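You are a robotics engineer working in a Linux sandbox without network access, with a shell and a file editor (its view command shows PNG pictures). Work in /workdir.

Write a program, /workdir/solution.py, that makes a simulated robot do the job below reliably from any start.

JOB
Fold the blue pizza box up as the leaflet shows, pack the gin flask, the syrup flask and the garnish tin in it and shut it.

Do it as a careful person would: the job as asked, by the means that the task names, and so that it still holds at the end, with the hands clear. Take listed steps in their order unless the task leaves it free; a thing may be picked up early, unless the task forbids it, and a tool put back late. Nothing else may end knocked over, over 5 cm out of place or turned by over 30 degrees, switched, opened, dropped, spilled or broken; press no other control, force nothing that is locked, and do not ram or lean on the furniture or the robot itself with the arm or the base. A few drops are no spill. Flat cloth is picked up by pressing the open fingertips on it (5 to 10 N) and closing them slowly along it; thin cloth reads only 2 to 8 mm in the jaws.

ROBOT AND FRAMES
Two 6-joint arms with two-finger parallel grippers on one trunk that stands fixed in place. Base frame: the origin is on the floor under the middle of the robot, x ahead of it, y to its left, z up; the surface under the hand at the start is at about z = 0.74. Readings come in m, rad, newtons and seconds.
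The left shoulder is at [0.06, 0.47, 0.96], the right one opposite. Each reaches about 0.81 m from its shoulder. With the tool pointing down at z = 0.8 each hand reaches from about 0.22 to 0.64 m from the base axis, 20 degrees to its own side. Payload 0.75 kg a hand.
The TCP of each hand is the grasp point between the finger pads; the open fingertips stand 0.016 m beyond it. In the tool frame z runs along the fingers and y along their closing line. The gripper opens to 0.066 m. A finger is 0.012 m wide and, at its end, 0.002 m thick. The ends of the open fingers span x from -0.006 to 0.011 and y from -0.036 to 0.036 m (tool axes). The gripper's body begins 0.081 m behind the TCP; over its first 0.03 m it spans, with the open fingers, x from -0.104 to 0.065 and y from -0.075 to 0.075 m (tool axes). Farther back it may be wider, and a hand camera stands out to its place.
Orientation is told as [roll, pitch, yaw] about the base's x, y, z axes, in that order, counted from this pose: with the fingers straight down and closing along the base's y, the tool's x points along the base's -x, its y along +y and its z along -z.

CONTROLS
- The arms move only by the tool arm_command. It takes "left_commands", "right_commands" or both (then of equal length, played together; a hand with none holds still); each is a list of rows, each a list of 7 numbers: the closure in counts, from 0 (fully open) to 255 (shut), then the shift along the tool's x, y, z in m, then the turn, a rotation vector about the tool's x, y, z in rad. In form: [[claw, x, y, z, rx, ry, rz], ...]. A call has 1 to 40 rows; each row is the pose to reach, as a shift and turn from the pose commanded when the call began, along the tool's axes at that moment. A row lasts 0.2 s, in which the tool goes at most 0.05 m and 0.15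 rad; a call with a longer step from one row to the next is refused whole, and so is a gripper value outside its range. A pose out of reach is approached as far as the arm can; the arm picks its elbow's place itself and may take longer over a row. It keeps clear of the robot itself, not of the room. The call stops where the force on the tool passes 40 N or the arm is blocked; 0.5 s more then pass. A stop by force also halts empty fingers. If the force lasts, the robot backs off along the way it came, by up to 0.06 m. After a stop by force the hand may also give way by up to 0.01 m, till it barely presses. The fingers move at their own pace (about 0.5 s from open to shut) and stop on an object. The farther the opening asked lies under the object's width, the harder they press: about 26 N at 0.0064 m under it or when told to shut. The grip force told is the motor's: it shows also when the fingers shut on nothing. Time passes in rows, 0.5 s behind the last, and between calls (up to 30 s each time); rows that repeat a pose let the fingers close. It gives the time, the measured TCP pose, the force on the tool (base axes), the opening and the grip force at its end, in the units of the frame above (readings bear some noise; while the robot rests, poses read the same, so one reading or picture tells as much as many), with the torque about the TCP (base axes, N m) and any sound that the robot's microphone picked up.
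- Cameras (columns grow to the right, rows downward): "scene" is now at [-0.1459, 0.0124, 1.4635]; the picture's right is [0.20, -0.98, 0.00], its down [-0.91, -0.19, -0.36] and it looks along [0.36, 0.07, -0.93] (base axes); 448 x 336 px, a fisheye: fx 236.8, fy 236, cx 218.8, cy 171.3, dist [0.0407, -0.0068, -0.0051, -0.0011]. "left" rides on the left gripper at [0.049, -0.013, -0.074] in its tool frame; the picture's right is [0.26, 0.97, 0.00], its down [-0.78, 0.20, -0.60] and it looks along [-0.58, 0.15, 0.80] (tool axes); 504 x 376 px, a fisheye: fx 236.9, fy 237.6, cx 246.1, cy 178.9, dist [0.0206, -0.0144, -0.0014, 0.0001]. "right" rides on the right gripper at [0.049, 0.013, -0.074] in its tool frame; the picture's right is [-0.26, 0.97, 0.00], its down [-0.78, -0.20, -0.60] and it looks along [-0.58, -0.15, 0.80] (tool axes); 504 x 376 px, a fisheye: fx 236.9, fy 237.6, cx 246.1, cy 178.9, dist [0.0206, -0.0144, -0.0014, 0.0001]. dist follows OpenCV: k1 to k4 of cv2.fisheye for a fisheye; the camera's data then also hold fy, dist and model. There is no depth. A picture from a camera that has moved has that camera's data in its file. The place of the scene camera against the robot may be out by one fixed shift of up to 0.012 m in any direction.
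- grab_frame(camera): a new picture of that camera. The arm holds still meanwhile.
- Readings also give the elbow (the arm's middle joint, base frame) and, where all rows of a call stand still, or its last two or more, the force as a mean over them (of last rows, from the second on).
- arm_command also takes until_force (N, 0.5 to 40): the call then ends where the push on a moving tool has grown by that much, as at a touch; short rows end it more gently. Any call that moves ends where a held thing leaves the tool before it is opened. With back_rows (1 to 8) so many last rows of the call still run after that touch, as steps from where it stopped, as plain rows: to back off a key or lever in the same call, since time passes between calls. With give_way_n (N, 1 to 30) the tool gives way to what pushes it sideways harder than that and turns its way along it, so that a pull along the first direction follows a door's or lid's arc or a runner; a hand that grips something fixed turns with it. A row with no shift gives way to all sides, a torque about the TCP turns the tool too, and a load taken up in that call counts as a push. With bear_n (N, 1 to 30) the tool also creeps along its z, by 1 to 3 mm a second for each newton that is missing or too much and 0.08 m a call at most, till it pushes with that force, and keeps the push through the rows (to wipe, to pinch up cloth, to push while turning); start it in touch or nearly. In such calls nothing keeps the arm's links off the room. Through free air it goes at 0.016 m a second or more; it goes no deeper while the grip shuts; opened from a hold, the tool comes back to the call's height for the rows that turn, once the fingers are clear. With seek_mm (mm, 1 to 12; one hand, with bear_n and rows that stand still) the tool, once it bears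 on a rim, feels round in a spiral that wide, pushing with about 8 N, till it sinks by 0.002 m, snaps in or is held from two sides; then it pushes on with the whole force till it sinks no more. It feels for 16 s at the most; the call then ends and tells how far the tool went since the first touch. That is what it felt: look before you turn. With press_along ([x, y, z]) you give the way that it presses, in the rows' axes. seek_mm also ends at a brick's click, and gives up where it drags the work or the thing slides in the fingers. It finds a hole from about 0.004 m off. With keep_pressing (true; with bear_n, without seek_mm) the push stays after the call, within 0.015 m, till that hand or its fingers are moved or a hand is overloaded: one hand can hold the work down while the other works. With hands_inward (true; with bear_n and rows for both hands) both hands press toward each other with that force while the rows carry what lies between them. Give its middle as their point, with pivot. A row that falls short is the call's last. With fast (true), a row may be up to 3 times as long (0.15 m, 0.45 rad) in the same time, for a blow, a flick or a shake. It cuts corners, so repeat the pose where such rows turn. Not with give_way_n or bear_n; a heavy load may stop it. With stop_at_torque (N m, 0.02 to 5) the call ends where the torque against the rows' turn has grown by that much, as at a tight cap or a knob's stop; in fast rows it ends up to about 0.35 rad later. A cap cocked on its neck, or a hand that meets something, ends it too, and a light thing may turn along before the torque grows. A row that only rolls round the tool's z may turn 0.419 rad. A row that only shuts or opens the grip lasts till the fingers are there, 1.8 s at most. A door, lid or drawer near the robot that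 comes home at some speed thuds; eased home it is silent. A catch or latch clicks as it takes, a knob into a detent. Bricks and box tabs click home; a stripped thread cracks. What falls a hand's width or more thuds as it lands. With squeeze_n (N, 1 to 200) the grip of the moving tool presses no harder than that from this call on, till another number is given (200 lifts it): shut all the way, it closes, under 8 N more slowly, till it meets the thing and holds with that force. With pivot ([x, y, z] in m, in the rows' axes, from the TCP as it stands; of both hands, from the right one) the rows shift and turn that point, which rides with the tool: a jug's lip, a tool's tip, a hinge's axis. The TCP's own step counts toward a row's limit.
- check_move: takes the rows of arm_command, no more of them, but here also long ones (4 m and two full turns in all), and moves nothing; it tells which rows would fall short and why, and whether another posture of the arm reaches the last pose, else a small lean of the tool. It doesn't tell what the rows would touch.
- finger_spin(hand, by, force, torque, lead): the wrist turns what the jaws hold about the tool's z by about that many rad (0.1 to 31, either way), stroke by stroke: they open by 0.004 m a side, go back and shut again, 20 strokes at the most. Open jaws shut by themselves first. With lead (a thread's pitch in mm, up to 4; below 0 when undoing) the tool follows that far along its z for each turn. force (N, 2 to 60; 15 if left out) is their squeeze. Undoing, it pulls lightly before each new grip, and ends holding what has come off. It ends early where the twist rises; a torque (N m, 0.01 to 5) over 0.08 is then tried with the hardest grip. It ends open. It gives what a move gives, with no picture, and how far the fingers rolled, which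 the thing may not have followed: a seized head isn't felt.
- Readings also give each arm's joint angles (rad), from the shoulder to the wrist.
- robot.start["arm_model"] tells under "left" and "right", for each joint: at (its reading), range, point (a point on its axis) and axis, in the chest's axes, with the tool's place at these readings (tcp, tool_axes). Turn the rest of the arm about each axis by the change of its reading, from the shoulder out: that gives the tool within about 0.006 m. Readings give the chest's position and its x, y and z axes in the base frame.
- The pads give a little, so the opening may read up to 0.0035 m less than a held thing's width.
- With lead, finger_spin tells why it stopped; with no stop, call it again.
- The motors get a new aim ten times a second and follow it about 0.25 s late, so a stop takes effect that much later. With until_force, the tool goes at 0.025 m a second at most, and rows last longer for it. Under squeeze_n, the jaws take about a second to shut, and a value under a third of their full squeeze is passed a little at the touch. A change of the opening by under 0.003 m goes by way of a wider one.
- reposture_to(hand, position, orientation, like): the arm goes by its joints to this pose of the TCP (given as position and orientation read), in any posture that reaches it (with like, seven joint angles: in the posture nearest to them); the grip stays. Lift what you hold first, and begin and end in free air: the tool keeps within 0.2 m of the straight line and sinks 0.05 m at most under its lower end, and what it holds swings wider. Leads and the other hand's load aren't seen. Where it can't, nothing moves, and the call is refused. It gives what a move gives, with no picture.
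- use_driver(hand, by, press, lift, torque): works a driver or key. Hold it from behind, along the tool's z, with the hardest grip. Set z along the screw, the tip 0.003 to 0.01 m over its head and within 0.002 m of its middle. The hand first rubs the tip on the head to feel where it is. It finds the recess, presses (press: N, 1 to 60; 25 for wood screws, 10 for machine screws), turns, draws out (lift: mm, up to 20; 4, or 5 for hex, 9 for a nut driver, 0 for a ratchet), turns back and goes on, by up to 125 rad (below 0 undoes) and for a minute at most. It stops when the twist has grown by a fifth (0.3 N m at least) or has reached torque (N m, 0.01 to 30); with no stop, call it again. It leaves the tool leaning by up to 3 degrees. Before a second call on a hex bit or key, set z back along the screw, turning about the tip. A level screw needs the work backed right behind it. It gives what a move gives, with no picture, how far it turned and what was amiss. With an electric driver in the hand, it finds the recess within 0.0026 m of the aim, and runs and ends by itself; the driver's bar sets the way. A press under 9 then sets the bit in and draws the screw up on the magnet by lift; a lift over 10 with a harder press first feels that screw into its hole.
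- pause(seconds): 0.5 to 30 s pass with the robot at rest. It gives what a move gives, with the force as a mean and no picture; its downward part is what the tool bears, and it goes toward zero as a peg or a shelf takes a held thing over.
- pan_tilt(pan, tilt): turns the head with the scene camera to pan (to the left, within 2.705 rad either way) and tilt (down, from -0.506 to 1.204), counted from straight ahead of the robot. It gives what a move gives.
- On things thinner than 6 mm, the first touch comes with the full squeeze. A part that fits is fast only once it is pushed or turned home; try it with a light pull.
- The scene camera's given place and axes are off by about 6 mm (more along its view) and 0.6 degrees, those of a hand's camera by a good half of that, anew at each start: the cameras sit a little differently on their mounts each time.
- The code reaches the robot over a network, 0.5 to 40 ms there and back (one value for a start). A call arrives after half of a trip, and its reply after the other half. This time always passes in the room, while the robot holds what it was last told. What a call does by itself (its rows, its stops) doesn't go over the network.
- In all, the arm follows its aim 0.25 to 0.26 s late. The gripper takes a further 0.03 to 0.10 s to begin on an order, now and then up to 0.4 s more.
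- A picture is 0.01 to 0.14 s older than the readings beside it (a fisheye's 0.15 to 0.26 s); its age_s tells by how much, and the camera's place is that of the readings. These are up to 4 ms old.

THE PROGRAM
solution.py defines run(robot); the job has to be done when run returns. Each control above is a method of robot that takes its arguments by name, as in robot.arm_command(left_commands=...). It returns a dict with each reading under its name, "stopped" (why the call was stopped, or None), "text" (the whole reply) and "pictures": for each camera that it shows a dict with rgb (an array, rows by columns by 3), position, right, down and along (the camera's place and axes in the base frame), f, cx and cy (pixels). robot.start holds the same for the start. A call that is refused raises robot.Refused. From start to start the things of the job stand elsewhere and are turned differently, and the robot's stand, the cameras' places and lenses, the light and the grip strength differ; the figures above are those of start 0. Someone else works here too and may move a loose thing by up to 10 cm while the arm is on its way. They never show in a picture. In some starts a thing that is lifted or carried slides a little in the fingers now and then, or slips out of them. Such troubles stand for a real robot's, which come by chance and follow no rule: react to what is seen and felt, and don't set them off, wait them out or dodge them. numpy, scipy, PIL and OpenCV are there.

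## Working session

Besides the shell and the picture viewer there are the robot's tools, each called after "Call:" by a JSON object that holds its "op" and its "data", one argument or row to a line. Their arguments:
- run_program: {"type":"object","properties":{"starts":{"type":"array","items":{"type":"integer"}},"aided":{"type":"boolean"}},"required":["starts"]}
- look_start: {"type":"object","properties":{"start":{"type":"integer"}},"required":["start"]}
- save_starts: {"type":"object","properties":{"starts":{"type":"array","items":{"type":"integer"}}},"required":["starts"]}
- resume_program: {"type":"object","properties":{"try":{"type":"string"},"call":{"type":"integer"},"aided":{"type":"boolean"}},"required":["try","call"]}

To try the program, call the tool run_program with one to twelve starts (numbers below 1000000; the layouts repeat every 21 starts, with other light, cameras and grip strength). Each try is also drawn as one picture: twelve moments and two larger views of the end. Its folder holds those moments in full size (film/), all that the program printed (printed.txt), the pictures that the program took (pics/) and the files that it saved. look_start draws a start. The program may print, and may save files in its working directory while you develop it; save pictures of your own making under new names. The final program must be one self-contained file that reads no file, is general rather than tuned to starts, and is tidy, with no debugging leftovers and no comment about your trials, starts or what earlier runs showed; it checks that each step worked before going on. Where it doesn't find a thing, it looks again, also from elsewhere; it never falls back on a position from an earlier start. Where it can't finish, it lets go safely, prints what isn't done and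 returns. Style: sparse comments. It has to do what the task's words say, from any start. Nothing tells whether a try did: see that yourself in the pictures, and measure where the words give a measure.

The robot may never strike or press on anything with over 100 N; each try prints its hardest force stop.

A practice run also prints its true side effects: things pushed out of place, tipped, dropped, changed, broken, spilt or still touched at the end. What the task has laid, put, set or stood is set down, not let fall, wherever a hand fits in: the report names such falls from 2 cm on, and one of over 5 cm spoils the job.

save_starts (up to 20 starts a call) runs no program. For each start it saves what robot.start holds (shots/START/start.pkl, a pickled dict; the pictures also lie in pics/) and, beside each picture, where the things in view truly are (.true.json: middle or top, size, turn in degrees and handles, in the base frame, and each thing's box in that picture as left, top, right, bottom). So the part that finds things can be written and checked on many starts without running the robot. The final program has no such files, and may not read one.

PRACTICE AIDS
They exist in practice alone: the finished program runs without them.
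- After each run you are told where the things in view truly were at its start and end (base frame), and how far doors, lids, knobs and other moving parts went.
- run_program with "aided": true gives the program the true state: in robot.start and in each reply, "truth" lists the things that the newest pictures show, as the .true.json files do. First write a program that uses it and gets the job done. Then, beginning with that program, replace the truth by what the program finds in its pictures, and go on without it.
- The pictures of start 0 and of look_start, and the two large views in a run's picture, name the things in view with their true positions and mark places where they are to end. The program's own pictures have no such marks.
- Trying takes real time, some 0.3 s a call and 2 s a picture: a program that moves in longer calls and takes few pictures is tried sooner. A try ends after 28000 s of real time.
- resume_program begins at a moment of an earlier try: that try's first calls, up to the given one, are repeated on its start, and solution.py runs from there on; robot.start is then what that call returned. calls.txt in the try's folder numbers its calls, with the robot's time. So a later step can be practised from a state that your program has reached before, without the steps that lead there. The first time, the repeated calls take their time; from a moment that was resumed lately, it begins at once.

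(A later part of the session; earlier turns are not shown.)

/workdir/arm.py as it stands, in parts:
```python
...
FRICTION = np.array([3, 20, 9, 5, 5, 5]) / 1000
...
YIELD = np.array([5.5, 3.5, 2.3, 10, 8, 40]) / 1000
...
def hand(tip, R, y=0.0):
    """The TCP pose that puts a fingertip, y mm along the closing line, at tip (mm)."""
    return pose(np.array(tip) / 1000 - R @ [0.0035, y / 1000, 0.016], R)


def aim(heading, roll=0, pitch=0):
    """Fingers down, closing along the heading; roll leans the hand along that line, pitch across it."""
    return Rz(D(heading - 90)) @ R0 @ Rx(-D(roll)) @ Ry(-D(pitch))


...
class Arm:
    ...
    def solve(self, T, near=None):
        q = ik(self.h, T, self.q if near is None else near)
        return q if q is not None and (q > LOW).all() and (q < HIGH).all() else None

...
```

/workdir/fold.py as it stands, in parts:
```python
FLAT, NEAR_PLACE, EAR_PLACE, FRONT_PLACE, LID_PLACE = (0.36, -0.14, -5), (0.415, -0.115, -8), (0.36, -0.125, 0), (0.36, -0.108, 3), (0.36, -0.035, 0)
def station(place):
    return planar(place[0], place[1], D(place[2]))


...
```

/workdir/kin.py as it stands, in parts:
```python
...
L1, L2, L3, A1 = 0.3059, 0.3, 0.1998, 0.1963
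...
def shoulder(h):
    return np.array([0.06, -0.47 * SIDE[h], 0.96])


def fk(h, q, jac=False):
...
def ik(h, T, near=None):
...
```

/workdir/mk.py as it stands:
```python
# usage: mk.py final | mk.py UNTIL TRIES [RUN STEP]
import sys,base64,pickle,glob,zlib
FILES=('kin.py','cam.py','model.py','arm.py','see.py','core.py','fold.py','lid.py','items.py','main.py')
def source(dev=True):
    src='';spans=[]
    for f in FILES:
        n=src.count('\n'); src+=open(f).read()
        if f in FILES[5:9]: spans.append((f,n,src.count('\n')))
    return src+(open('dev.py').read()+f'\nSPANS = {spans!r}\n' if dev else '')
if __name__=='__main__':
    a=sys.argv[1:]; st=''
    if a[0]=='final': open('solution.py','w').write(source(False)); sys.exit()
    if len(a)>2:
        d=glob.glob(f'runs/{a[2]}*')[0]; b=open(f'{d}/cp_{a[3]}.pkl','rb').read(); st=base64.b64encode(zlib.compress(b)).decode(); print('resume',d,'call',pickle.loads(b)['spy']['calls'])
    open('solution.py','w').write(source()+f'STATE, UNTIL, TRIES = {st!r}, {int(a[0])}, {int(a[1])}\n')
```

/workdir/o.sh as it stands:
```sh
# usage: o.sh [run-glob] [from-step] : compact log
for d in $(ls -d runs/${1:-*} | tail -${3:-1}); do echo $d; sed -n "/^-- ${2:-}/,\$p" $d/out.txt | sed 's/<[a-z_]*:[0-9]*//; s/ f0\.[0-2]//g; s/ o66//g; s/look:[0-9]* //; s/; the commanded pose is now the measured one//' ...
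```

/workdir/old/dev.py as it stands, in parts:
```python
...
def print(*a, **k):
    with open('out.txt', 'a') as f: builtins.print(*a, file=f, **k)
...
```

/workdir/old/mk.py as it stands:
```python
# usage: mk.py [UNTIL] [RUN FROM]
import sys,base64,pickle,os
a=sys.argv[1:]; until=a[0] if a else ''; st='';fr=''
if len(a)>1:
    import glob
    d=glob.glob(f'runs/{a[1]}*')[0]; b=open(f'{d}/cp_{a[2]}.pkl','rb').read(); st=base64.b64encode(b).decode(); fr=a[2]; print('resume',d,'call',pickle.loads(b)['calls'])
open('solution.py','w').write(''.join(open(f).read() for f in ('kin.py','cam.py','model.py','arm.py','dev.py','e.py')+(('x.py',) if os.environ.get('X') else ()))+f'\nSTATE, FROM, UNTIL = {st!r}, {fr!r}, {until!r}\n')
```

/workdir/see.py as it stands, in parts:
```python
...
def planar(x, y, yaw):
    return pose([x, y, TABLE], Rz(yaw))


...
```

```bash
cd /workdir && c() { sed 's/<[a-z_]*:[0-9]*//; s/ f0\.[0-2]//g; s/ o66//g; s/look:85 //; s/(the readings.*//' | grep -Ev '^#[0-9]+ (park|press):[0-9]+ [lr]\[[^]]*\]( o[0-9]+)?$' | cut -c1-170; }; sed -n '/^-- 15/,$p' runs/073_start8/out.txt | c | grep -Ev 'set_down:8[45]|carry:58' | head -50;  sed -n '/^-- 1 /,/^#30 /p' runs/073_start14/out.txt | c
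```

```text
-- 15 pack the gin flask: call 483 t 889
#484 carry:54 l[183 210 84]
   items #486 spot:36 gin[1 -4 1] syr[-3 -10 2]
   item gin[1 -2 1]
#489 carry:59 l[172 164 15]
#490 carry:60 l[174 161 15] o41 f32.9
#491 carry:63 l[171 164 49] o41 f33.0 gin=537,144,-2,1,45
#492 carry:64 l[-32 178 46] o41 f32.6 gin=350,150,-92,2,44
#495 set_down:87 l[-52 180 17] o41 f32.2 gin=330,153,-91,1,15
#496 set_down:88 l[-52 180 16] o46 gin=330,154,-91,0,11
#497 set_down:89 l[-8 166 93]
   items #499 spot:36 syr[-3 -1 2] gin[-2 -7 1]
   item gin[0 -6 2]
#500 carry:54 l[-60 177 92]
   items #502 spot:36 gin[1 -7 1] syr[6 -4 2]
   item gin[-2 -6 3]
#507 carry:59 l[-48 177 10]
#508 carry:60 l[-47 176 11] o39 f33.2 gin=330,150,-91,0,11
#509 carry:63 l[-49 178 50] o39 f32.5 gin=328,152,-91,0,51
#510 carry:64 l[19 35 86] o39 f33.1 gin=384,-2,178,2,85
   see #512 137/136 odd4 local[-3 -3 3] world[-6 -3] 1 e++:85(90) s-:96(90)
#517 set_down:87 l[28 17 18] o39 f32.7 gin=393,-19,178,2,17
#518 set_down:88 l[28 17 18] o46 gin=392,-19,178,0,14
#519 set_down:89 l[28 37 103]
   items #521 spot:36 gin[-1 -14 2] gar[0 -17 0]
   item gin[0 -13 2]
-- 16 pack the syrup flask: call 521 t 943
#522 carry:54 l[87 175 94]
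   items #524 spot:36 syr[0 -7 2]
   item syr[-1 -6 1]
#528 carry:59 l[88 165 6]
#529 carry:60 l[87 166 4] o39 f32.6
#530 carry:63 l[88 165 41] o39 f32.6 syr=448,140,58,0,48
#531 carry:64 l[87 183 42] o39 f33.0 syr=446,153,89,1,48
#534 set_down:87 l[89 182 6] o39 f32.8 syr=447,152,89,1,13
#535 set_down:88 l[89 183 5] o46
#536 set_down:89 l[91 181 96]
   items #538 spot:36 syr[1 -5 2]
   item syr[0 -5 1]
#539 carry:54 l[93 180 94]
   items #541 spot:36 syr[1 -5 2]
   item syr[-1 -4 2]
#546 carry:59 l[91 180 10]
#547 carry:60 l[91 180 10] o39 f32.8
#548 carry:63 l[91 181 47] o39 f32.7 syr=447,151,88,0,48
#549 carry:64 l[89 181 47] o39 f33.2
#552 set_down:87 l[89 180 10] o39 f32.6 syr=445,150,88,0,11
#553 set_down:88 l[90 180 10] o46
#554 set_down:89 l[91 182 92]
   items #556 spot:36 syr[0 -4 2]
-- 1 lay the blank ready: call 14 t 19
#15 carry:54 l[46 290 87]
   items #17 spot:36 syr[1 0 3] gin[-5 2 -1]
   item syr[-1 -2 3]
#18 carry:58 l[49 286 43]
#19 carry:58 l[53 280 45]
#20 carry:58 l[52 287 42]
#21 carry:58 l[51 287 41]
#22 carry:59 l[51 286 8]
#23 carry:60 l[51 286 7] o39 f33.3
#24 carry:63 l[53 283 50] o0 f22.9 syr=315,131,-108,0,11 !stopped in row 4 (left hand): the held thing left the tool; the commanded pose is now the measured one
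#25 carry:63 l[53 283 51] o0 f23.3
#26 carry:64 l[48 301 50] o0 f23.3
   FAILED set_down:86 the syrup flask slipped from the fingers
#27 let_go:121 l[48 302 50] o30
#28 let_go:122 l[47 303 101] o30
   see #30 watch:97 90/170 odd2 local[-3 0 0] world[-3 0] 1 
   items #31 survey:106 syr[-2 1 -2] gin[-8 2 -1] gar[-6 2 0]
#32 carry:54 l[47 286 89]
   items #34 spot:36 syr[1 -2 -2] gin[-5 2 -1]
   item syr[-1 -2 2]
#35 carry:58 l[48 282 44]
#36 carry:59 l[48 282 10] f0.3
#37 carry:60 l[48 282 9] o39 f33.3 syr=314,127,-107,0,11
#38 carry:63 l[49 280 49] o39 f32.9 syr=315,126,-107,0,51
#39 carry:64 l[47 302 49] o39 f33.1 syr=313,151,-91,1,51
#40 set_down:84 l[47 304 43] o39 f33.0 syr=313,153,-91,0,44
#41 set_down:87 l[47 304 9] o39 f32.5 syr=314,153,-91,0,11
#42 set_down:88 l[48 304 9] o46
#43 set_down:89 l[49 302 96]
   items #45 spot:36 syr[-1 0 1] gin[-5 2 -1]
   item syr[-2 0 1]
#46 carry:54 l[168 304 90]
   items #48 spot:36 gin[-5 -4 -1]
   item gin[-4 -2 2]
#49 carry:58 l[174 299 44]
#50 carry:58 l[173 302 43]
#51 carry:59 l[170 303 8]
#52 carry:60 l[170 303 7] o39 f33.1 gin=422,147,152,0,11
#53 carry:63 l[170 303 45] o39 f32.8 gin=422,147,152,0,49
#54 carry:64 l[156 316 47] o39 f33.0 gin=415,160,-152,2,50
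#55 set_down:84 l[156 316 43] o39 f33.5 gin=415,160,-152,2,47
#56 set_down:84 l[158 312 42] o39 f33.5 gin=416,157,-152,2,46
#57 set_down:87 l[156 315 8] o39 f32.6 gin=415,159,-152,1,11
#58 set_down:88 l[155 315 8] o46
#59 set_down:89 l[159 312 93]
   items #61 spot:36 gin[1 -6 2] syr[-1 -6 1]
   item gin[-2 -2 1]
   see #65 123/132 odd2 local[1 -2 0] world[-2 -1] 1 
#69 press:27 r[44 -239 3] !stopped in row 4 (right hand): the force on the tool passed its limit at 45 N 
   FAILED press:27 stopped in row 4 (right hand): the force on the tool passed its limit at 45 N 
#70 let_go:122 r[49 -241 55]
   see #72 watch:97 92/174 odd3 local[-3 0 0] world[-3 0] 1 
   items #73 survey:106 syr[-4 3 1] gin[-5 0 2] gar[-6 2 0]
   see #76 120/129 odd2 local[1 -3 0] world[-2 -1] 1 
   see #84 95/114 odd2 local[2 3 -1] world[1 1] 1 
#91 drag:65 l[50 178 5] r[46 -241 3] f0.4 box=358,-144,-5,0
#92 drag:68 r[46 -239 32]
#93 drag:68 l[47 176 27]
   see #96 watch:97 160/164 odd1 local[-1 2 0] world[-1 2] 1 
-- 2 fold up the far side: call 96 t 143
#97 fold_side:168 r[112 -75 80]
   see #100 98/121 odd1 local[2 4 3] world[0 3] 1 
#106 scoop:137 r[150 -12 27] o60
#107 scoop:138 r[150 -12 9] o60
#108 scoop:138 r[149 -11 14] o60
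#109 scoop:138 r[148 -11 11] o60
#110 scoop:138 r[148 -15 10] o60
   see #112 104/104 odd4 local[-1 -2 0] world[-1 1] 0 
#113 scoop:142 r[147 -24 1] o60 f1.5
#114 scoop:145 r[141 -23 1] o61 f2.4
#115 scoop:146 r[141 -22 3] o61 f2.9
#116 scoop:147 r[147 -24 0] o60
#117 scoop:145 r[140 -23 1] o61 f5.1
#118 scoop:146 r[141 -21 3] o61 f2.0 s+=1.2
#119 scoop:147 r[148 -23 1] o60
#120 scoop:148 r[141 -22 1] o61 f3.2
#121 scoop:151 r[141 -19 3] o61 f4.2 s+=2.7
#122 scoop:151 r[141 -19 7] o61 f4.5 s+=7
#123 scoop:151 r[140 -19 12] o62 f4.5 s+=11
#124 scoop:151 r[139 -20 15] o62 f5.9 s+=13 box=354,-147,-6,0
#125 scoop:151 r[137 -19 23] o61 f4.8 s+=23
#126 scoop:151 r[132 -20 32] o61 f3.6 s+=36
#127 scoop:157 r[116 -21 45] o61 f2.9 s+=62
#128 fold_side:187 r[115 -40 40] o28 f1.5 s+=83
#129 fold_side:190 r[65 -42 30] o28 f1.6 s+=136 e++=-1.6 e+-=-1.6
#130 look:83 e++=-3.3 e+-=-3.2
   see #131 91/92 odd5 local[-1 3 2] world[2 4] 1 s+:134(136) e++:-28(-3) e+-:-28(-3)
#132 fold_side:200 r[62 -43 28] o29 f4.3 s+=140 e++=-11 e+-=-11
#133 fold_side:200 r[60 -43 25] o29 f3.4 s+=145 e++=-23 e+-=-23
#134 fold_side:200 r[59 -43 22] o28 f2.3 s+=149 e++=-35 e+-=-35
#135 fold_side:200 r[56 -43 16] o28 f1.4 s+=159 e++=-73 e+-=-72
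#136 fold_side:202 r[55 -43 16] o28 f2.3
#138 fold_side:204 r[101 -46 37] o28 s+=95 e++=-42 e+-=-42
#139 fold_side:205 r[101 -46 82] o28
#140 fold_side:206 l[-40 7 21] box=352,-142,-7,0
#142 fold_side:208 r[89 -23 93]
   see #144 155/155 odd5 local[-6 1 1] world[-2 -1] 0 s+:91(95) e++:-28(-42)
-- 3 crease the near side: call 144 t 228
   see #146 watch:97 158/181 odd4 local[-2 1 0] world[-2 1] 0 
   items #147 survey:106 syr[-4 3 1] gin[-5 0 2] gar[-9 2 0]
#148 take_wall:77 r[90 -48 74] o40
   see #150 113/116 odd3 local[-2 -2 0] world[-2 0] -0 
#151 take_wall:79 r[86 -53 26] o40
#152 take_wall:80 r[91 -52 26] o2 f32.7 s+=90 box=348,-142,-7,0
#153 slide:87 r[91 -52 26] o2 f33.7 box=414,-114,-8,0
   see #156 124/125 odd1 local[0 4 -1] world[0 2] 0 
#159 press:26 l[-108 24 8] o3 f0.7
#161 press:28 l[-107 24 7] o3 f0.6
#162 crack:116 r[57 -55 143] o2 f32.6 s+=74 front=1.8 back=14 s-=42 box=392,-114,-8,42
#164 crack:118 r[81 -54 82] o2 f33.1 s+=84 back=4 s-=19 box=411,-116,-8,19
#165 crack:119 l[-98 24 63] o3 s+=86 back=0.5 box=406,-112,-8,16
#167 crack:121 r[90 -53 27] o2 f32.8 s+=92 back=-1.0 box=412,-115,-7,1
#168 crack:125 r[90 -53 26] o30
#169 crack:126 r[89 -54 73] o30
#170 crack:127 r[-112 -19 70] w-=1.4
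#171 crack:127 r[-117 -19 71]
   see #173 128/128 odd2 local[-1 0 -1] world[0 -1] -1 s-:18(18)
-- 4 fold up the near side: call 173 t 289
#174 fold_side:168 r[-110 -80 82]
   see #177 109/149 odd9 local[3 7 -1] world[2 3] -0 
#179 press:25 l[11 24 10] front=0.8 back=-0.0
#180 press:26 l[12 23 10] box=416,-120,-8,0
#183 fold_side:177 r[-149 -18 34] o60
   see #185 110/117 odd4 local[1 -1 -2] world[0 4] 0 
#186 fold_side:180 r[-137 -22 3] o60 f1.9
#187 fold_side:181 r[-103 -23 38] o60 f1.9 s-=76
#188 fold_side:187 r[-106 -44 39] o28 f2.2 s-=91
#189 fold_side:190 r[-68 -43 28] o30 f0.6 s-=133 box=419,-117,-6,0 !stopped in row 12 (right hand): the force on the tool passed its limit at 40 N 
   FAILED fold_side:190 stopped in row 12 (right hand): the force on the tool passed its limit at 40 N 
#190 let_go:122 r[-81 -56 81] o28 s-=67 box=434,-122,-7,0
#191 let_go:122 l[0 46 82]
   see #194 watch:97 209/217 odd8 local[3 2 0] world[3 2] 0 e++:-35(-41) s-:72(67) e--:-22(-0)
   items #195 survey:106 syr[-4 3 1] gin[-5 0 2] gar[-9 2 0]
#196 take_wall:77 r[93 -49 78] o40
   see #198 109/109 odd5 local[0 -1 0] world[1 0] 0 e++:-35(-41) e--:-22(-0)
#199 take_wall:79 r[89 -51 30] o40
#200 take_wall:80 r[92 -51 30] o2 f33.2 box=430,-121,-7,0
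#201 slide:87 r[91 -52 30] o2 f32.9 s+=90 box=412,-114,-8,0
#202 bring:96 r[88 -50 28] o30
#203 bring:97 r[86 -51 78] o30
#204 fold_side:168 r[-93 -76 88]
#205 fold_side:168 r[-106 -82 87]
   see #208 153/170 odd5 local[3 4 2] world[3 1] 0 e++:-35(-41) e--:-12(-0)
#217 fold_side:177 r[-113 -21 73] o60
   see #219 117/142 odd3 local[-2 0 -1] world[1 1] -0 e++:-35(-41) e--:-12(-0)
#220 fold_side:180 r[-109 -19 42] o60 f0.6 s-=71
#221 fold_side:181 r[-103 -20 46] o60 s-=78
#222 fold_side:187 r[-109 -44 44] o28 f0.9 s-=88
#223 fold_side:190 r[-61 -45 30] o29 f3.5 s-=139 e--=-7 e-+=-7
#224 look:83 s-=142 e--=-15 e-+=-15
   see #225 78/90 odd2 local[1 -1 0] world[1 -2] -1 e++:-35(-41) s-:145(142) e-+:-28(-15) e--:-21(-15)
#226 fold_side:200 r[-57 -45 25] o29 f4.6 s-=148 e--=-34 e-+=-34 box=415,-110,-6,0
#227 fold_side:200 r[-55 -45 20] o29 f3.4 s-=156 e--=-62 e-+=-62
#228 fold_side:202 r[-55 -45 20] o29 f2.1 e--=-65 e-+=-65
#229 fold_side:203 e--=-63 e-+=-63
#230 fold_side:204 r[-100 -46 40] o28 s-=93 e--=-36 e-+=-36
#231 fold_side:205 r[-100 -46 86] o28
#232 fold_side:206 l[17 11 50]
#234 fold_side:208 r[-83 -23 97]
   see #236 214/215 odd4 local[1 -1 -2] world[1 -4] -2 e++:-35(-41) s-:91(93) e--:-21(-36)
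-- 5 turn the ears in: call 236 t 411
#237 take_wall:77 r[79 -53 81] o40
#238 take_wall:77 r[91 -59 79] o40
   see #240 113/114 odd5 local[-1 0 0] world[0 -1] -1 e++:-35(-41)
#241 take_wall:79 r[89 -48 33] o40
#242 take_wall:80 r[91 -48 32] o2 f32.7 box=411,-109,-6,0
#243 slide:87 r[91 -49 32] o2 f33.1 box=358,-123,1,0
#244 bring:96 r[91 -49 32] o30
#245 bring:97 r[89 -50 81] o30
   see #248 163/164 odd6 local[3 2 1] world[2 0] -0 
#257 fold_ears:227 r[103 118 70] o50
   see #259 174/208 odd5 local[1 -3 0] world[1 -1] -0 
#260 fold_ears:229 r[106 116 41] o50
#261 fold_ears:230 r[107 116 40] o2 f32.9 e++=-30
#262 fold_ears:232 r[66 77 38] o2 f33.4 s+=92 e++=123 inner=1.0 box=368,-135,7,0
#263 fold_ears:232 r[72 71 38] o2 f33.1 e++=140
#264 fold_ears:233 front=-0.5
#265 fold_ears:234 r[62 95 40] o2 f32.9 e++=84 inner=-0.1
#266 fold_ears:235 r[61 95 40] o20
#267 fold_ears:236 r[62 92 89]
   see #269 114/124 odd10 local[-5 -2 2] world[-11 6] -5 e++:84(83)
#270 fold_ears:227 r[-103 134 73] o50
   see #272 147/153 odd10 local[-2 0 -3] world[-10 0] -3 
#273 fold_ears:229 r[-106 118 37] o50
#274 fold_ears:230 r[-107 118 34] o2 f33.2 s-=90 e-+=-30
#275 fold_ears:232 r[-70 73 34] o2 f33.1 e-+=129
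#276 fold_ears:232 r[-75 68 34] o2 f32.7 e-+=145
#278 fold_ears:234 r[-62 93 35] o2 f32.6 e-+=89
#279 fold_ears:235 r[-62 93 35] o20 e-+=86
#280 fold_ears:236 r[-61 91 85]
   see #282 253/264 odd8 local[1 -1 1] world[-5 -1] -2 e-+:88(86)
#283 fold_ears:227 r[94 -128 73] o50
   see #285 160/165 odd4 local[0 -2 1] world[-1 0] -1 
#286 fold_ears:229 r[105 -122 43] o50
#287 fold_ears:230 r[106 -120 41] o2 f33.2 e+-=-30
#288 fold_ears:232 r[62 -87 44] o2 f32.2 s+=89 e+-=103 box=417,-98,-22,1
#289 fold_ears:232 r[65 -79 43] o2 f32.6 e+-=119
#291 fold_ears:234 r[64 -108 42] o2 f33.1 e+-=62
#292 fold_ears:235 r[64 -107 43] o20
#293 fold_ears:236 r[65 -110 95]
   see #295 NO MATCH
   see #295 NO MATCH
#296 fold_ears:227 r[-73 -208 76] o50
   see #298 NO MATCH
   see #298 NO MATCH
   FAILED look:89 the box is not where it was
#299 let_go:122 r[-73 -210 126] o50
#300 let_go:122 l[-121 139 61]
   see #303 watch:97 179/188 odd5 local[-1 2 0] world[-1 3] 1 s+:96(90) e+-:-30(62) UNSURE
   items #304 survey:106 syr[-4 3 1] gin[-6 2 0] gar[-9 2 0]
#305 take_wall:77 r[88 -48 80] o40
   see #307 119/122 odd15 local[-4 2 -1] world[-3 2] 0 e+-:59(62)
#308 take_wall:79 r[86 -50 31] o40
#309 take_wall:80 r[91 -50 30] o2 f32.6 s+=91 box=413,-96,-22,0
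#310 slide:87 r[91 -51 30] o2 f33.3 front=0.7 box=360,-124,-1,0
#311 bring:96 r[91 -51 30] o30
#312 bring:97 r[90 -51 78] o30
   see #315 114/119 odd3 local[3 0 4] world[3 0] 1 
#324 fold_ears:227 r[71 -111 74] o50
   see #326 93/93 odd4 local[-2 -2 0] world[0 -1] -0 
#327 fold_ears:229 r[62 -106 41] o50
#328 fold_ears:230 r[60 -106 40] o2 f33.1 e+-=69
#329 fold_ears:232 r[70 -70 42] o2 f33.3 e+-=141 box=369,-118,-6,1
#331 fold_ears:234 r[60 -96 41] o2 f32.5 e+-=85 box=371,-115,-7,0
#332 fold_ears:235 r[59 -97 41] o20
#333 fold_ears:236 r[59 -99 93]
   see #335 113/114 odd12 local[-1 -1 2] world[-10 -7] 4 e+-:84(84)
#336 fold_ears:227 r[-103 -139 75] o50
   see #338 87/89 odd10 local[-1 -2 2] world[-8 -2] 2 
   FAILED fold_ears:229 the right hand cannot reach [ 0.2 -0.2  0.8]
#339 let_go:122 r[-102 -137 126] o50
#340 let_go:122 l[-25 190 64]
   see #343 watch:97 181/188 odd5 local[-1 2 0] world[-1 2] 1 
   items #344 survey:106 syr[-4 3 1] gin[-6 -1 0] gar[-9 -1 0]
#345 take_wall:77 r[90 -47 79] o40
   see #347 97/117 odd4 local[0 0 2] world[-1 0] 1 
#348 take_wall:79 r[89 -50 31] o40
#349 take_wall:80 r[91 -49 31] o2 f33.3
#350 slide:87 r[91 -50 31] o2 f33.1 box=359,-124,-1,0
#351 bring:96 r[91 -50 31] o30
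#352 bring:97 r[91 -50 82] o30
   see #355 107/112 odd2 local[3 1 3] world[3 0] 1 
#364 fold_ears:227 r[-97 -123 75] o50
   see #366 87/86 odd3 local[-1 0 2] world[1 0] 0 
#367 fold_ears:229 r[-108 -119 41] o50
#368 fold_ears:230 r[-107 -119 40] o2 f33.0 e--=-30
#369 fold_ears:232 r[-65 -82 42] o2 f32.6 e--=113 box=328,-101,16,0
#370 fold_ears:232 r[-70 -75 42] o2 f33.0 e--=128
#372 fold_ears:234 r[-64 -101 42] o2 f32.9 e--=73
#373 fold_ears:235 r[-65 -102 42] o20
#374 fold_ears:236 r[-62 -103 93]
   see #376 NO MATCH
   see #376 168/185 odd25 local[0 0 3] world[12 -5] -5 e--:73(73)
#377 fold_ears:238 l[78 136 49]
#379 take_wall:77 r[95 -69 79] o40
   see #381 104/103 odd11 local[-1 -2 -1] world[7 0] -3 
#382 take_wall:79 r[88 -51 29] o40
#383 take_wall:80 r[91 -50 29] o2 f32.7
#384 slide:87 r[91 -50 29] o2 f33.0 box=352,-123,3,0
#385 bring:96 r[91 -51 29] o30
#386 bring:97 r[91 -52 80] o30
   see #389 115/119 odd9 local[3 0 3] world[4 -1] -1 
#398 fold_ears:227 r[-60 -102 76] o50
   see #400 148/150 odd3 local[-1 -1 2] world[3 -1] -1 
#401 fold_ears:229 r[-63 -99 42] o50
#402 fold_ears:230 r[-62 -99 41] o2 f33.5 e--=79
#403 fold_ears:232 r[-71 -72 43] o2 f33.2 e--=134 box=332,-106,14,1
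#404 fold_ears:233 e--=132 box=327,-103,17,1
#405 fold_ears:234 r[-63 -101 43] o2 f33.4 e--=75
#406 fold_ears:235 r[-63 -102 43] o20 box=324,-103,17,0
#407 fold_ears:236 r[-61 -105 96]
   see #409 NO MATCH
   see #409 181/192 odd21 local[1 -1 3] world[13 -5] -5 e--:76(75)
#410 fold_ears:238 l[67 141 50]
< truncated lines 326-388 >
...2,1
#499 fold_back:47 l[-6 96 14] o9 f33.4
#500 fold_back:48 l[-6 95 13] o9 f33.1
#501 fold_back:51 r[8 -76 213] lid=98 flap=0.3
#502 fold_back:52 lid=100
#503 fold_back:53 r[9 -340 202] lid=49
   see #505 135/143 odd9 local[9 -2 2] world[4 0] 1 e+-:88(83) e--:88(76) back:38(0) lid:4(49)
   see #506 watch:97 166/230 odd13 local[-2 0 0] world[-2 0] -3 e+-:88(83) e--:88(76) back:38(0) lid:9(49)
-- 10 fold the far wing: call 506 t 960
#507 hold:15 l[-6 95 13] o8 f32.8 lid=47 box=353,-33,-4,0
#508 hold:16 l[-7 95 12] o8 f33.4
#509 hold:17 l[-6 95 12] o8 f32.8
#510 fold_wing:67 r[129 -282 229] o50
#511 fold_wing:68 r[126 -271 220] o50
#512 fold_wing:68 r[126 -267 211] o50
#513 fold_wing:68 r[126 -266 210] o50
#514 fold_wing:68 r[124 -266 209] o50
   see #516 97/133 odd11 local[1 -1 1] world[1 -2] 0 e+-:88(83) e--:88(76) back:33(0) lid:6(46)
#517 fold_wing:70 r[108 -239 131] o50
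#518 fold_wing:71 r[108 -237 129] o10 lid=52
#519 fold_wing:73 r[89 -229 147] o12 f21.0 w+=91 lid=48 flap=-11
#521 fold_wing:75 r[104 -228 146] o10 f1.5 w+=64 lid=50 flap=-3.9 !stopped in row 9 (right hand): the held thing left the tool; the commanded pose is now the measured one
#522 fold_wing:75 r[99 -229 129] o9 f0.4 w+=56
#523 fold_wing:76 r[99 -228 129] o30 w+=52
#524 fold_wing:77 r[105 -269 173] o30
#525 fold_wing:78 r[108 -279 204]
   see #527 121/139 odd8 local[5 1 0] world[2 0] 1 e+-:88(83) e--:88(76) back:32(0) lid:11(49) w+:56(52) UNSURE
-- 11 fold the near wing: call 527 t 993
#528 hold:15 l[-5 96 16] o8 f32.8 lid=48 box=375,-34,9,2
#529 hold:16 l[-5 95 15] o8 f33.1
#530 hold:17 l[-5 95 14] o8 f33.0
#531 fold_wing:67 r[-120 -289 199] o50
#532 fold_wing:68 r[-118 -277 186] o50
#533 fold_wing:68 r[-111 -281 193] o50
#534 fold_wing:68 r[-107 -282 199] o50
#535 fold_wing:68 r[-111 -280 192] o50
   see #537 177/199 odd30 local[0 -2 -9] world[1 -1] 0 e+-:88(83) e--:88(76) back:26(0) lid:19(48) w+:35(52)
#538 fold_wing:70 r[-103 -242 117] o50
#539 fold_wing:71 r[-102 -242 116] o10
#540 fold_wing:73 r[-72 -231 133] o8 f10.3 lid=44 flap=-7 w-=100
#541 fold_wing:74 flap=-3.5 w-=97
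#542 fold_wing:75 r[-90 -230 134] o9 f1.8 lid=47 w-=64 !stopped in row 9 (right hand): the held thing left the tool; the commanded pose is now the measured one
#543 fold_wing:75 r[-92 -231 135] o9 w-=59
#544 fold_wing:76 r[-91 -231 135] o30 w-=54
#545 fold_wing:77 r[-103 -268 180] o30
#546 fold_wing:78 r[-106 -279 213]
   see #548 88/93 odd7 local[3 3 1] world[3 0] -1 e+-:88(83) e--:88(76) back:23(0) lid:21(47) w+:33(52) w-:54(54)
-- 12 fold the flap: call 548 t 1029
#549 hold:15 l[-5 95 15] o8 f33.1 box=359,-34,0,1
#550 hold:16 l[-6 96 14] o8 f33.3
#551 hold:17 l[-5 95 14] o8 f32.6
#552 fold_flap:88 r[5 -333 233]
#553 fold_flap:89 r[6 -324 222]
#554 fold_flap:89 r[1 -320 227]
#555 fold_flap:89 r[1 -321 225]
#556 fold_flap:89 r[0 -322 226]
   see #558 142/146 odd6 local[8 4 0] world[4 1] 0 e+-:88(83) e--:88(76) back:21(0) lid:22(47) w+:34(52)
#559 fold_flap:91 r[8 -286 160]
#560 fold_flap:92 r[8 -286 159] o2 f32.8 flap=-6
#561 fold_flap:94 r[-2 -248 153] o2 f32.5 back=3.5 flap=113 box=363,-35,2,1
#563 fold_flap:96 r[-6 -259 164] o2 f33.3 flap=67
#564 fold_flap:97 r[1 -261 166] o30 lid=44
#565 fold_flap:98 r[3 -245 207] o30
   see #566 watch:97 175/240 odd7 local[0 0 0] world[0 0] -2 e+-:89(83) e--:88(76) back:20(3) lid:26(44) w+:33(52) flap:79(67)
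-- 13 set the flap: call 566 t 1064
#567 hold:15 l[-6 95 16] o8 f32.4
#568 hold:16 l[-6 96 16] o8 f33.0
#569 hold:17 l[-5 95 16] o8 f33.3
#570 flatten_flap:110 r[-6 -318 178]
#571 flatten_flap:111 r[-6 -304 162]
   see #573 203/215 odd13 local[8 -1 2] world[4 -1] -0 e+-:89(83) e--:88(76) back:17(3) lid:23(44) w+:34(52) flap:75(67)
#574 flatten_flap:114 r[10 -311 143] o44
#575 flatten_flap:115 r[10 -299 133] o44
#576 flatten_flap:117 r[11 -253 107] o24 f2.6 back=1.0 lid=48 flap=147
#577 flatten_flap:119 r[10 -244 121] o19 f2.0 flap=156 !stopped in row 3 (right hand): the held thing left the tool; the commanded pose is now the measured one
#578 flatten_flap:119 r[12 -248 115] o10 f1.1 flap=169 !stopped in row 5 (right hand): the held thing left the tool; the commanded pose is now the measured one
#579 flatten_flap:119 r[12 -248 114] o12 f1.6 flap=166 !stopped in row 2 (right hand): the held thing left the tool; the commanded pose is now the measured one
#580 flatten_flap:119 r[10 -247 113] o8 f11.6 flap=172
#582 flatten_flap:122 r[9 -250 105] lid=46 flap=104
#583 flatten_flap:123 r[4 -331 162]
   see #585 157/164 odd6 local[4 2 2] world[4 0] -0 e+-:89(83) e--:88(76) back:18(1) lid:24(46) w+:34(52) flap:68(104)
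#586 hold:15 l[-5 96 15] o8 f32.9
#587 hold:16 l[-5 95 15] o8 f33.0
#588 hold:17 l[-6 95 15] o8 f32.7 box=363,-32,1,1
#589 flatten_flap:110 r[-13 -333 161]
#590 flatten_flap:111 r[-12 -319 148]
#591 flatten_flap:111 r[-7 -317 146]
   see #593 205/221 odd20 local[9 19 -3] world[3 8] -0 e+-:89(83) e--:88(76) back:16(1) lid:23(46) w+:34(52) flap:64(104)
#594 flatten_flap:114 r[12 -294 134] o44
#595 flatten_flap:115 r[14 -283 126] o44
#596 flatten_flap:117 r[13 -235 99] o23 f1.7 lid=51 flap=158
#597 flatten_flap:119 r[12 -231 106] o10 f19.3 flap=172 box=366,-30,2,1
#599 flatten_flap:122 r[10 -233 98] lid=49 flap=104
#600 flatten_flap:123 r[2 -313 157]
   see #602 154/162 odd7 local[4 13 0] world[3 10] -1 e+-:89(83) e--:88(76) back:18(1) lid:25(49) w+:35(52) flap:69(104)
#603 hold:15 l[-7 95 15] o8 f32.8
#604 hold:16 l[-5 96 15] o8 f33.2
#605 hold:17 l[-7 95 15] o8 f33.5
#606 flatten_flap:110 r[-8 -329 163]
#607 flatten_flap:111 r[-9 -315 150]
   see #609 181/203 odd35 local[10 28 -1] world[3 13] 0 s+:85(90) e+-:89(83) e--:88(76) back:18(1) lid:21(48) w+:35(52) flap:60(104)
#610 flatten_flap:114 r[14 -284 138] o44
#611 flatten_flap:115 r[15 -273 130] o44
#612 flatten_flap:117 r[15 -225 103] o24 f2.0 lid=56 flap=160
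#613 flatten_flap:119 r[15 -224 113] o19 f1.3 back=2.4 lid=52 flap=163 !stopped in row 3 (right hand): the held thing left the tool; the commanded pose is now the measure
#614 flatten_flap:119 r[10 -227 107] o10 f15.8 back=0.9 flap=172 box=370,-26,2,1
#616 flatten_flap:122 r[9 -227 98] lid=50 flap=104
#617 flatten_flap:123 r[3 -308 157]
   see #619 157/162 odd7 local[4 9 3] world[2 8] -0 s+:85(90) e+-:89(83) e--:88(76) back:21(1) lid:23(50) w+:38(52) flap:106(104)
-- 14 pack the garnish tin: call 619 t 1160
#620 release:22 l[-5 95 15] o30 inner=96
#621 release:23 l[-4 92 75] o30
#623 carry:54 l[-27 283 83]
   items #625 spot:36 syr[6 -3 11] gar[-3 2 0]
   item gar[-2 4 0]
#626 carry:58 l[-7 282 38]
#627 carry:58 l[3 276 43]
#628 carry:58 l[3 274 44]
#629 carry:58 l[-2 275 41]
#630 carry:59 l[12 271 8]
#631 carry:60 l[14 271 8] o46 f33.2
#632 carry:63 l[13 273 49] o46 f33.0 gar=373,242,82,3,52
#633 carry:64 l[-5 -22 80] o46 f32.8 gar=364,-54,39,4,81
   see #635 63/94 odd6 local[1 7 -5] world[1 8] 0 s+:84(90) e+-:89(83) e--:88(76) back:21(-0) lid:24(50) w+:40(52) flap:110(104)
#636 set_down:84 l[-1 -36 38] o46 f33.1 gar=369,-67,40,3,39
#637 set_down:84 l[-5 -35 34] o46 f33.6 gar=365,-66,39,4,35
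#638 set_down:84 l[-7 -35 40] o46 f33.2 gar=363,-66,39,3,41
#639 set_down:87 l[0 -50 15] o46 f33.2 gar=370,-81,39,2,16
#640 set_down:88 l[-1 -50 15] o54
#641 set_down:89 l[-16 -21 87]
   items #643 spot:36 gar[3 -3 0]
   item gar[1 -1 0]
-- 15 pack the gin flask: call 643 t 1192
#644 carry:54 l[28 207 92]
   items #646 spot:36 gin[0 -1 0] syr[0 -6 1]
   item gin[-2 2 2]
#647 carry:58 l[36 199 49]
#648 carry:58 l[44 203 43]
#649 carry:58 l[44 202 44]
#650 carry:58 l[41 202 40]
#651 carry:59 l[46 196 10]
#652 carry:60 l[47 194 10] o39 f32.5
#653 carry:63 l[45 196 47] o39 f32.8 gin=411,160,-150,0,48
#654 carry:64 l[34 47 85] o39 f32.7 gin=401,9,-179,1,85
   see #656 94/113 odd2 local[-5 7 -3] world[-2 7] 0 s+:85(90) e+-:89(83) e--:88(76) back:20(-0) lid:23(50) w+:40(52) flap:110(104)
#657 set_down:84 l[28 39 41] o39 f33.0 gin=394,1,-179,1,41
#658 set_down:84 l[24 40 37] o39 f32.9 gin=391,2,-180,1,37
#659 set_down:84 l[25 38 44] o39 f32.7 gin=392,-1,-180,0,45
#660 set_down:87 l[29 30 13] o39 f32.4 gin=395,-8,-179,0,14
#661 set_down:88 l[28 31 14] o46
#662 set_down:89 l[28 48 96]
   items #664 spot:36 gin[-1 -7 -1] gar[0 -9 0]
   item gin[-2 -7 1]
-- 16 pack the syrup flask: call 664 t 1218
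#665 carry:54 l[-62 180 95]
   items #667 spot:36 syr[0 0 1]
   item syr[-2 0 1]
#668 carry:58 l[-54 163 51]
#669 carry:58 l[-57 169 42]
#670 carry:58 l[-56 172 40]
#671 carry:58 l[-54 169 47]
#672 carry:59 l[-55 169 13]
#673 carry:60 l[-55 170 11] o39 f33.2
#674 carry:63 l[-55 169 51] o39 f33.2 syr=319,139,-91,0,51
#675 carry:64 l[-29 35 88] o39 f32.8 syr=340,-5,-178,3,87
   see #677 114/112 odd3 local[-2 4 -3] world[-2 6] 0 e+-:89(83) e--:88(76) back:20(-0) lid:23(50) w+:40(52) flap:110(104)
#678 set_down:84 l[-32 30 45] o39 f32.3 syr=336,-10,-178,2,43
#679 set_down:84 l[-31 30 44] o39 f32.7
#680 set_down:84 l[-35 31 39] o39 f32.8 syr=333,-9,-178,2,37
#681 set_down:84 l[-35 28 45] o39 f33.1 syr=333,-12,-178,2,43
#682 set_down:87 l[-35 28 15] o39 f33.5 syr=333,-12,-178,0,14
#683 set_down:88 l[-35 29 15] o46
#684 set_down:89 l[-34 29 95]
   items #686 spot:36 syr[-2 -6 -2] gin[-1 -1 -1] gar[0 -3 0]
   item syr[-4 -3 0]
-- 17 shut the lid: call 686 t 1247
#687 hold:9 l[-2 99 77] o45
   see #689 92/94 odd0 local[-4 5 0] world[-3 6] 0 e+-:89(83) e--:88(76) back:20(0) lid:23(50) w+:40(52) flap:110(104)
#690 hold:11 l[-3 98 28] o45
#691 hold:12 l[-4 95 26] o8 f32.5 box=368,-23,2,0 gin=394,-4,-179,0,14 syr=333,-8,-178,0,14 gar=370,-78,39,0,15
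#692 hold:15 l[-4 95 27] o8 f33.0 lid=48 box=365,-37,0,0 gin=392,-19,179,0,14 syr=330,-21,180,0,14 gar=365,-92,37,0,15
#693 hold:16 l[-4 96 26] o8 f32.8
#694 hold:17 l[-4 96 26] o8 f33.1
#695 release:22 l[-4 96 26] o30
#696 release:23 l[-6 95 86] o30
#697 shut:152 l[20 152 89]
#698 shut:153 l[21 126 59]
#699 shut:153 l[20 126 53]
#700 shut:153 l[22 127 52]
#701 shut:153 l[22 127 52]
   see #703 173/178 odd12 local[7 0 5] world[1 1] -0 e+-:89(83) s-:84(89) e--:88(76) back:20(0) lid:24(48) w+:42(52) flap:112(104)
#704 shut:155 l[35 103 43] box=365,-41,0,0 gin=392,-22,179,0,14 syr=330,-24,180,0,14 gar=365,-95,37,0,15
#705 shut:156 l[35 103 43]
#706 shut:159 r[57 -328 110]
#707 shut:161 r[55 -228 99] lid=56
#708 shut:163 r[60 -22 144] f1.2 back=12 w+=44 lid=124
#710 shut:165 l[32 146 95] e--=78
#711 shut:168 l[-53 20 221] w+=42 w-=39
#712 shut:169 l[-52 -36 221]
   see #714 NO MATCH
   see #714 NO MATCH
   FAILED look:89 the box is not where it was
#715 let_go:122 r[78 -58 165] f0.3 back=5 lid=117 w-=41
#716 let_go:122 l[-62 -34 276]
#718 park:49 r[-118 -348 326] lid=68
   see #719 watch:97 216/240 odd12 local[-3 2 0] world[-3 2] -4 e+-:89(83) s-:84(89) e--:88(78) inner:103(96) back:55(5) lid:10(68) w-:53(41) flap:111(104)
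   items #720 survey:106 gin[-1 4 1] syr[-2 0 0] gar[-1 2 0]
#721 shut:152 l[30 152 80] back=0.0
#722 shut:153 l[30 126 51]
#723 shut:153 l[30 125 51]
#724 shut:153 l[30 124 51]
#725 shut:153 l[30 124 51]
   see #727 159/173 odd21 local[4 -2 7] world[-2 0] -2 e+-:89(83) s-:80(89) e--:88(78) inner:103(96) back:48(0) lid:4(68) w-:53(41) flap:114(104)
#728 shut:155 l[35 104 44] box=365,-46,0,0 gin=392,-27,179,0,14 syr=330,-30,180,0,14 gar=365,-100,37,0,15
#729 shut:156 l[34 104 44]
#730 shut:159 r[49 -309 133] lid=66
#731 shut:161 r[47 -210 120] lid=72
#732 shut:163 r[55 -20 144] f1.1 back=9 w+=39 lid=127
#734 shut:165 l[30 146 98] e--=80
#735 shut:168 l[-56 25 223] back=11 w-=34
#736 shut:169 l[-51 -32 221]
   see #738 NO MATCH
   see #738 NO MATCH
   FAILED look:89 the box is not where it was
#739 let_go:122 r[74 -57 166] f0.3 back=5 w+=41 lid=117 w-=41
#740 let_go:122 l[-65 -29 270]
#742 park:49 r[-118 -342 327] lid=70
   see #743 watch:97 199/248 odd11 local[0 2 0] world[0 2] -1 e+-:89(83) s-:80(90) e--:88(80) inner:105(96) back:61(5) lid:6(70) w-:53(41) flap:115(104)
   items #744 survey:106 syr[-2 0 0] gin[-1 4 1] gar[2 2 0]
#745 shut:152 l[29 153 79] back=0.0
#746 shut:153 l[32 126 52]
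#747 shut:153 l[29 125 50]
#748 shut:153 l[26 125 50]
#749 shut:153 l[27 127 49]
#751 look:83 e--=78
   see #751 168/182 odd15 local[5 -2 7] world[2 0] -0 e+-:89(83) s-:80(90) e--:88(78) inner:105(96) back:54(0) lid:-1(70) w-:53(41) flap:116(104)
#752 shut:155 l[36 105 44] box=366,-54,0,0 gin=393,-35,179,0,14 syr=331,-37,179,0,14 gar=366,-108,37,0,15
#753 shut:156 l[36 104 45]
#754 shut:159 r[57 -307 131] lid=68
#755 shut:161 r[57 -207 120] f0.3 w+=43 lid=70
#756 shut:163 r[60 -20 145] f1.1 back=8 lid=127
#757 shut:164 w+=40
#758 shut:165 l[31 145 99]
#759 shut:168 l[-53 22 224] back=10 w-=37
#760 shut:169 l[-52 -34 224]
   see #762 NO MATCH
   see #762 129/198 odd7 local[-6 6 -7] world[-5 7] 0 e+-:89(83) s-:79(90) e--:88(79) inner:105(96) back:90(10) lid:29(127) w-:53(37) flap:117(104)
#763 shut:174 l[-64 -43 156]
#764 shut:174 l[-74 -45 155]
#765 shut:174 l[-74 -47 161]
#766 shut:174 l[-76 -44 160]
#767 shut:175 l[-75 -45 142]
#768 shut:181 l[-50 -46 142] r[49 -22 142] box=364,-51,1,0 gin=391,-32,180,0,14 syr=329,-35,-179,0,14 gar=365,-105,38,0,15
#769 shut:182 l[-31 -52 144] f0.5 r[31 -25 145] f1.3 s+=92 back=5 w+=46 lid=129 w-=42 box=359,-49,2,0 gin=386,-29,-179,0,14 syr=324,-33,-178,0,14 gar=362,-104,39,0,15
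#770 shut:183 l[-29 -29 144] r[21 -6 140] f2.0 e+-=88 w+=-0.7 lid=132 w-=-0.0 box=369,-41,2,0 gin=396,-20,-180,0,14 syr=334,-24,-179,0,14 gar=371,-95,38,0,15 !stopped in 
   FAILED shut:183 stopped in row 12 (right hand): the force on the tool passed its limit at 40 N 
#771 let_go:122 r[40 -42 164] e+-=86 w+=9 w-=8
#772 let_go:122 l[-49 -25 197] e+-=84 back=3.3 w+=15 lid=122 w-=19
#774 park:49 r[-131 -344 328] lid=72
   see #775 watch:97 133/204 odd8 local[3 2 0] world[3 2] 1 s+:98(91) e+-:89(84) s-:79(90) e--:88(79) inner:105(96) back:91(4) lid:27(72) w+:40(15) w-:53(19) flap:117(104
   items #776 survey:106 syr[-3 0 -1] gin[1 2 0] gar[-1 2 0]
#777 hold:9 l[-6 90 82] o45 back=0.0
   see #779 92/134 odd2 local[1 5 0] world[2 4] 1 s+:98(91) e+-:89(84) s-:79(90) e--:88(78) inner:105(96) back:91(0) lid:27(72) w+:40(15) w-:53(19) flap:117(104)
#780 hold:11 l[-7 93 30] o45
#781 hold:12 l[-7 96 30] o9 f32.8 box=368,-44,0,0 gin=396,-22,180,0,14
#782 hold:15 l[-8 96 30] o8 f32.9 lid=70 box=359,-40,-2,0 gin=387,-19,178,0,14 syr=325,-20,178,0,14 gar=358,-93,36,0,15
#783 hold:16 l[-7 96 30] o8 f32.8
#784 hold:17 l[-7 95 29] o8 f32.6
#785 release:22 l[-7 95 29] o30
#786 release:23 l[-8 95 89] o30
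#787 shut:152 l[17 152 86]
#788 shut:153 l[20 128 58]
#789 shut:153 l[22 127 51]
#790 shut:153 l[25 130 50]
#791 shut:153 l[23 130 48]
   see #793 NO MATCH
   see #793 NO MATCH
   FAILED look:89 the box is not where it was
#794 let_go:122 l[20 167 80]
   see #796 watch:97 128/206 odd2 local[3 7 0] world[3 7] 1 s+:100(91) e+-:89(84) s-:79(90) e--:88(78) inner:105(95) back:91(0) lid:25(70) w+:40(15) w-:53(19) flap:117(10
   items #797 survey:106 gin[0 3 3] syr[-4 1 2] gar[-1 2 0]
GAVE UP shut the lid tries
END s+=91 e++=90 front=90 inner=95 top=84 e+-=84 back=0 s-=90 e--=78 w+=15 lid=70 flap=104 w-=19 e-+=90
```

```bash
cd /workdir && for r in 073_start14 073_start8 073_start3 072_start17; do echo $r; grep -E 'press:2[5-8]<fold_ears|press:23' runs/$r/out.txt | grep -B1 -A4 -m1 'press:25<fold_ears' | cut -c1-100; grep -m1 'fold_ears:23[08] l' runs/$r/out.txt | cut -c1-90; done; python3 - <<'EOF'
from mk import source
exec(source(False))
B=station(EAR_PLACE)
for nm,h,T in ('earpin','left',B@hand([0,180,1],aim(180,0,-30))),('drag14','right',planar(.26,-.151,0)@hand([45,-240,1],aim(0))),('near','right',station(NEAR_PLACE)@hand([-68,-45,28],aim(180))),('roll','left',station(FRONT_PLACE)@hand([-20,90,5],aim(90,0,10))):
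    q=ik(h,T); R,J=fk(h,q,True); Jp=J[:3]
    C=Jp@np.diag(YIELD)@Jp.T
    print(nm,np.round(q,2),'d',round(np.linalg.norm(T[:3,3]-T[:3,2]*L3-shoulder(h)),3),'mm/N',np.round(np.diag(C)*1000,2),'fric z mm',np.round(np.abs(Jp[2])*FRICTION*1000,1),'fric N max',np.round(max(np.linalg.norm(np.linalg.solve(J.T,np.array(s)*FRICTION/YIELD)[:3]) for s in itertools.product((1,-1),repeat=6)),1))
EOF
```

```text
073_start14
   see #248 look:85<press:23 163/164 odd6 local[3 2 1] world[2 0] -0 
#250 press:25<fold_ears:218 l[6 172 31] o66 f0.0
#251 press:25<fold_ears:218 l[8 174 29] o66 f0.1
#252 press:25<fold_ears:218 l[6 174 29] o66 f0.1
#253 press:25<fold_ears:218 l[6 174 29] o66 f0.1
#254 press:26<fold_ears:218 l[9 169 22] o66 f0.0
#377 fold_ears:238 l[78 136 49] o66 f0.0
073_start8
   see #226 look:85<press:23 137/138 odd3 local[1 0 1] world[1 1] 1 e+-:3(-43) e--:-33(-40)
#228 press:25<fold_ears:218 l[2 178 13] o66 f0.1
#229 press:26<fold_ears:218 l[-1 178 8] o66 f1.1 front=-0.0
#230 press:27<fold_ears:218 l[0 178 8] o66 f0.4
#231 press:28<fold_ears:218 l[0 178 8] o66 f0.3
   see #296 look:85<press:23 172/183 odd6 local[2 -4 1] world[-1 0] 1 
#283 fold_ears:238 l[-4 177 32] o66 f0.2 box=377,-123,1,0
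073_start3
   see #148 look:85<press:23 136/135 odd3 local[3 2 2] world[3 1] -0 e--:-35(-40)
#150 press:25<fold_ears:218 l[6 181 19] o66 f0.1
#151 press:25<fold_ears:218 l[5 181 15] o66 f0.1
#152 press:26<fold_ears:218 l[6 178 8] o66 f0.0
#153 press:27<fold_ears:218 l[7 179 8] o66 f0.1 box=358,-128,0,0
#154 press:28<fold_ears:218 l[7 179 8] o66 f0.1
#207 fold_ears:238 l[4 180 32] o66 f0.1 box=354,-123,-1,0
072_start17
   see #217 look:85<press:23 153/152 odd4 local[2 4 -4] world[0 1] -1 
#219 press:25<fold_ears:210 l[2 186 9] o66 f0.1
#220 press:26<fold_ears:210 l[0 185 4] o66 f0.1
#221 press:27<fold_ears:210 l[0 184 3] o66 f0.1
#222 press:28<fold_ears:210 l[-1 184 3] o66 f0.1
   see #288 look:85<press:23 164/174 odd10 local[1 3 -5] world[0 1] -2 
#275 fold_ears:230 l[0 183 31] o66 f0.1
earpin [0.79 0.68 1.77 0.89 0.47 1.6 ] d 0.428 mm/N [1.48 0.82 1.05] fric z mm [ 0.  10.   2.4  0.2  0.   0. ] fric N max 36.1
drag14 [0.3  0.27 2.46 0.   0.4  1.87] d 0.256 mm/N [0.94 0.47 0.26] fric z mm [0.  5.1 1.1 0.  0.  0. ] fric N max 33.8
near [ 0.85  0.55  1.76  0.    0.83 -0.58] d 0.43 mm/N [1.04 0.99 0.76] fric z mm [0.  8.6 2.  0.  0.  0. ] fric N max 35.0
roll [ 1.11  0.94  1.09 -0.18  1.06  1.25] d 0.547 mm/N [1.69 1.05 1.29] fric z mm [ 0.  11.2  2.6  0.1  0.1  0. ] fric N max 55.2
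```

```bash
cd /workdir && grep -E '^#(24[6-9]|25[0-7]|31[3-9]|32[0-3]|35[3-9]|36[0-3]) ' runs/073_start14/out.txt | cut -c1-110; ls runs/073_start14/film; python3 pv.py 073_start14 1.2 3 248 269n 282n
```

```text
#246 press:22<fold_ears:218 l[7 171 56] o66 f0.1
#249 press:24<fold_ears:218 l[7 172 40] o66 f0.1
#250 press:25<fold_ears:218 l[6 172 31] o66 f0.0
#251 press:25<fold_ears:218 l[8 174 29] o66 f0.1
#252 press:25<fold_ears:218 l[6 174 29] o66 f0.1
#253 press:25<fold_ears:218 l[6 174 29] o66 f0.1
#254 press:26<fold_ears:218 l[9 169 22] o66 f0.0
#255 press:27<fold_ears:218 l[7 172 13] o66 f0.1
#256 press:28<fold_ears:218 l[5 173 12] o66 f0.0
#257 fold_ears:227 r[103 118 70] o50 f0.1
#313 press:22<fold_ears:218 l[-1 173 56] o66 f0.0
#316 press:24<fold_ears:218 l[7 171 43] o66 f0.1
#317 press:25<fold_ears:218 l[9 170 37] o66 f0.0
#318 press:25<fold_ears:218 l[7 173 33] o66 f0.2
#319 press:25<fold_ears:218 l[6 174 31] o66 f0.0
#320 press:25<fold_ears:218 l[6 173 32] o66 f0.0
#321 press:26<fold_ears:218 l[9 171 24] o66 f0.1
#322 press:27<fold_ears:218 l[8 174 16] o66 f0.0
#323 press:28<fold_ears:218 l[7 175 15] o66 f0.1
#353 press:22<fold_ears:218 l[0 176 55] o66 f0.0
#356 press:24<fold_ears:218 l[8 173 42] o66 f0.1
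#357 press:25<fold_ears:218 l[9 172 34] o66 f0.0
#358 press:25<fold_ears:218 l[8 174 32] o66 f0.0
#359 press:25<fold_ears:218 l[7 173 32] o66 f0.0
#360 press:25<fold_ears:218 l[6 173 32] o66 f0.1
#361 press:26<fold_ears:218 l[6 170 23] o66 f0.0
#362 press:27<fold_ears:218 l[5 173 14] o66 f0.0
#363 press:28<fold_ears:218 l[3 174 12] o66 f0.1
00_0s.png
01_68s.png
02_134s.png
03_302s.png
04_443s.png
05_639s.png
06_785s.png
07_1064s.png
08_1251s.png
09_1374s.png
10_1441s.png
11_1473s.png
```

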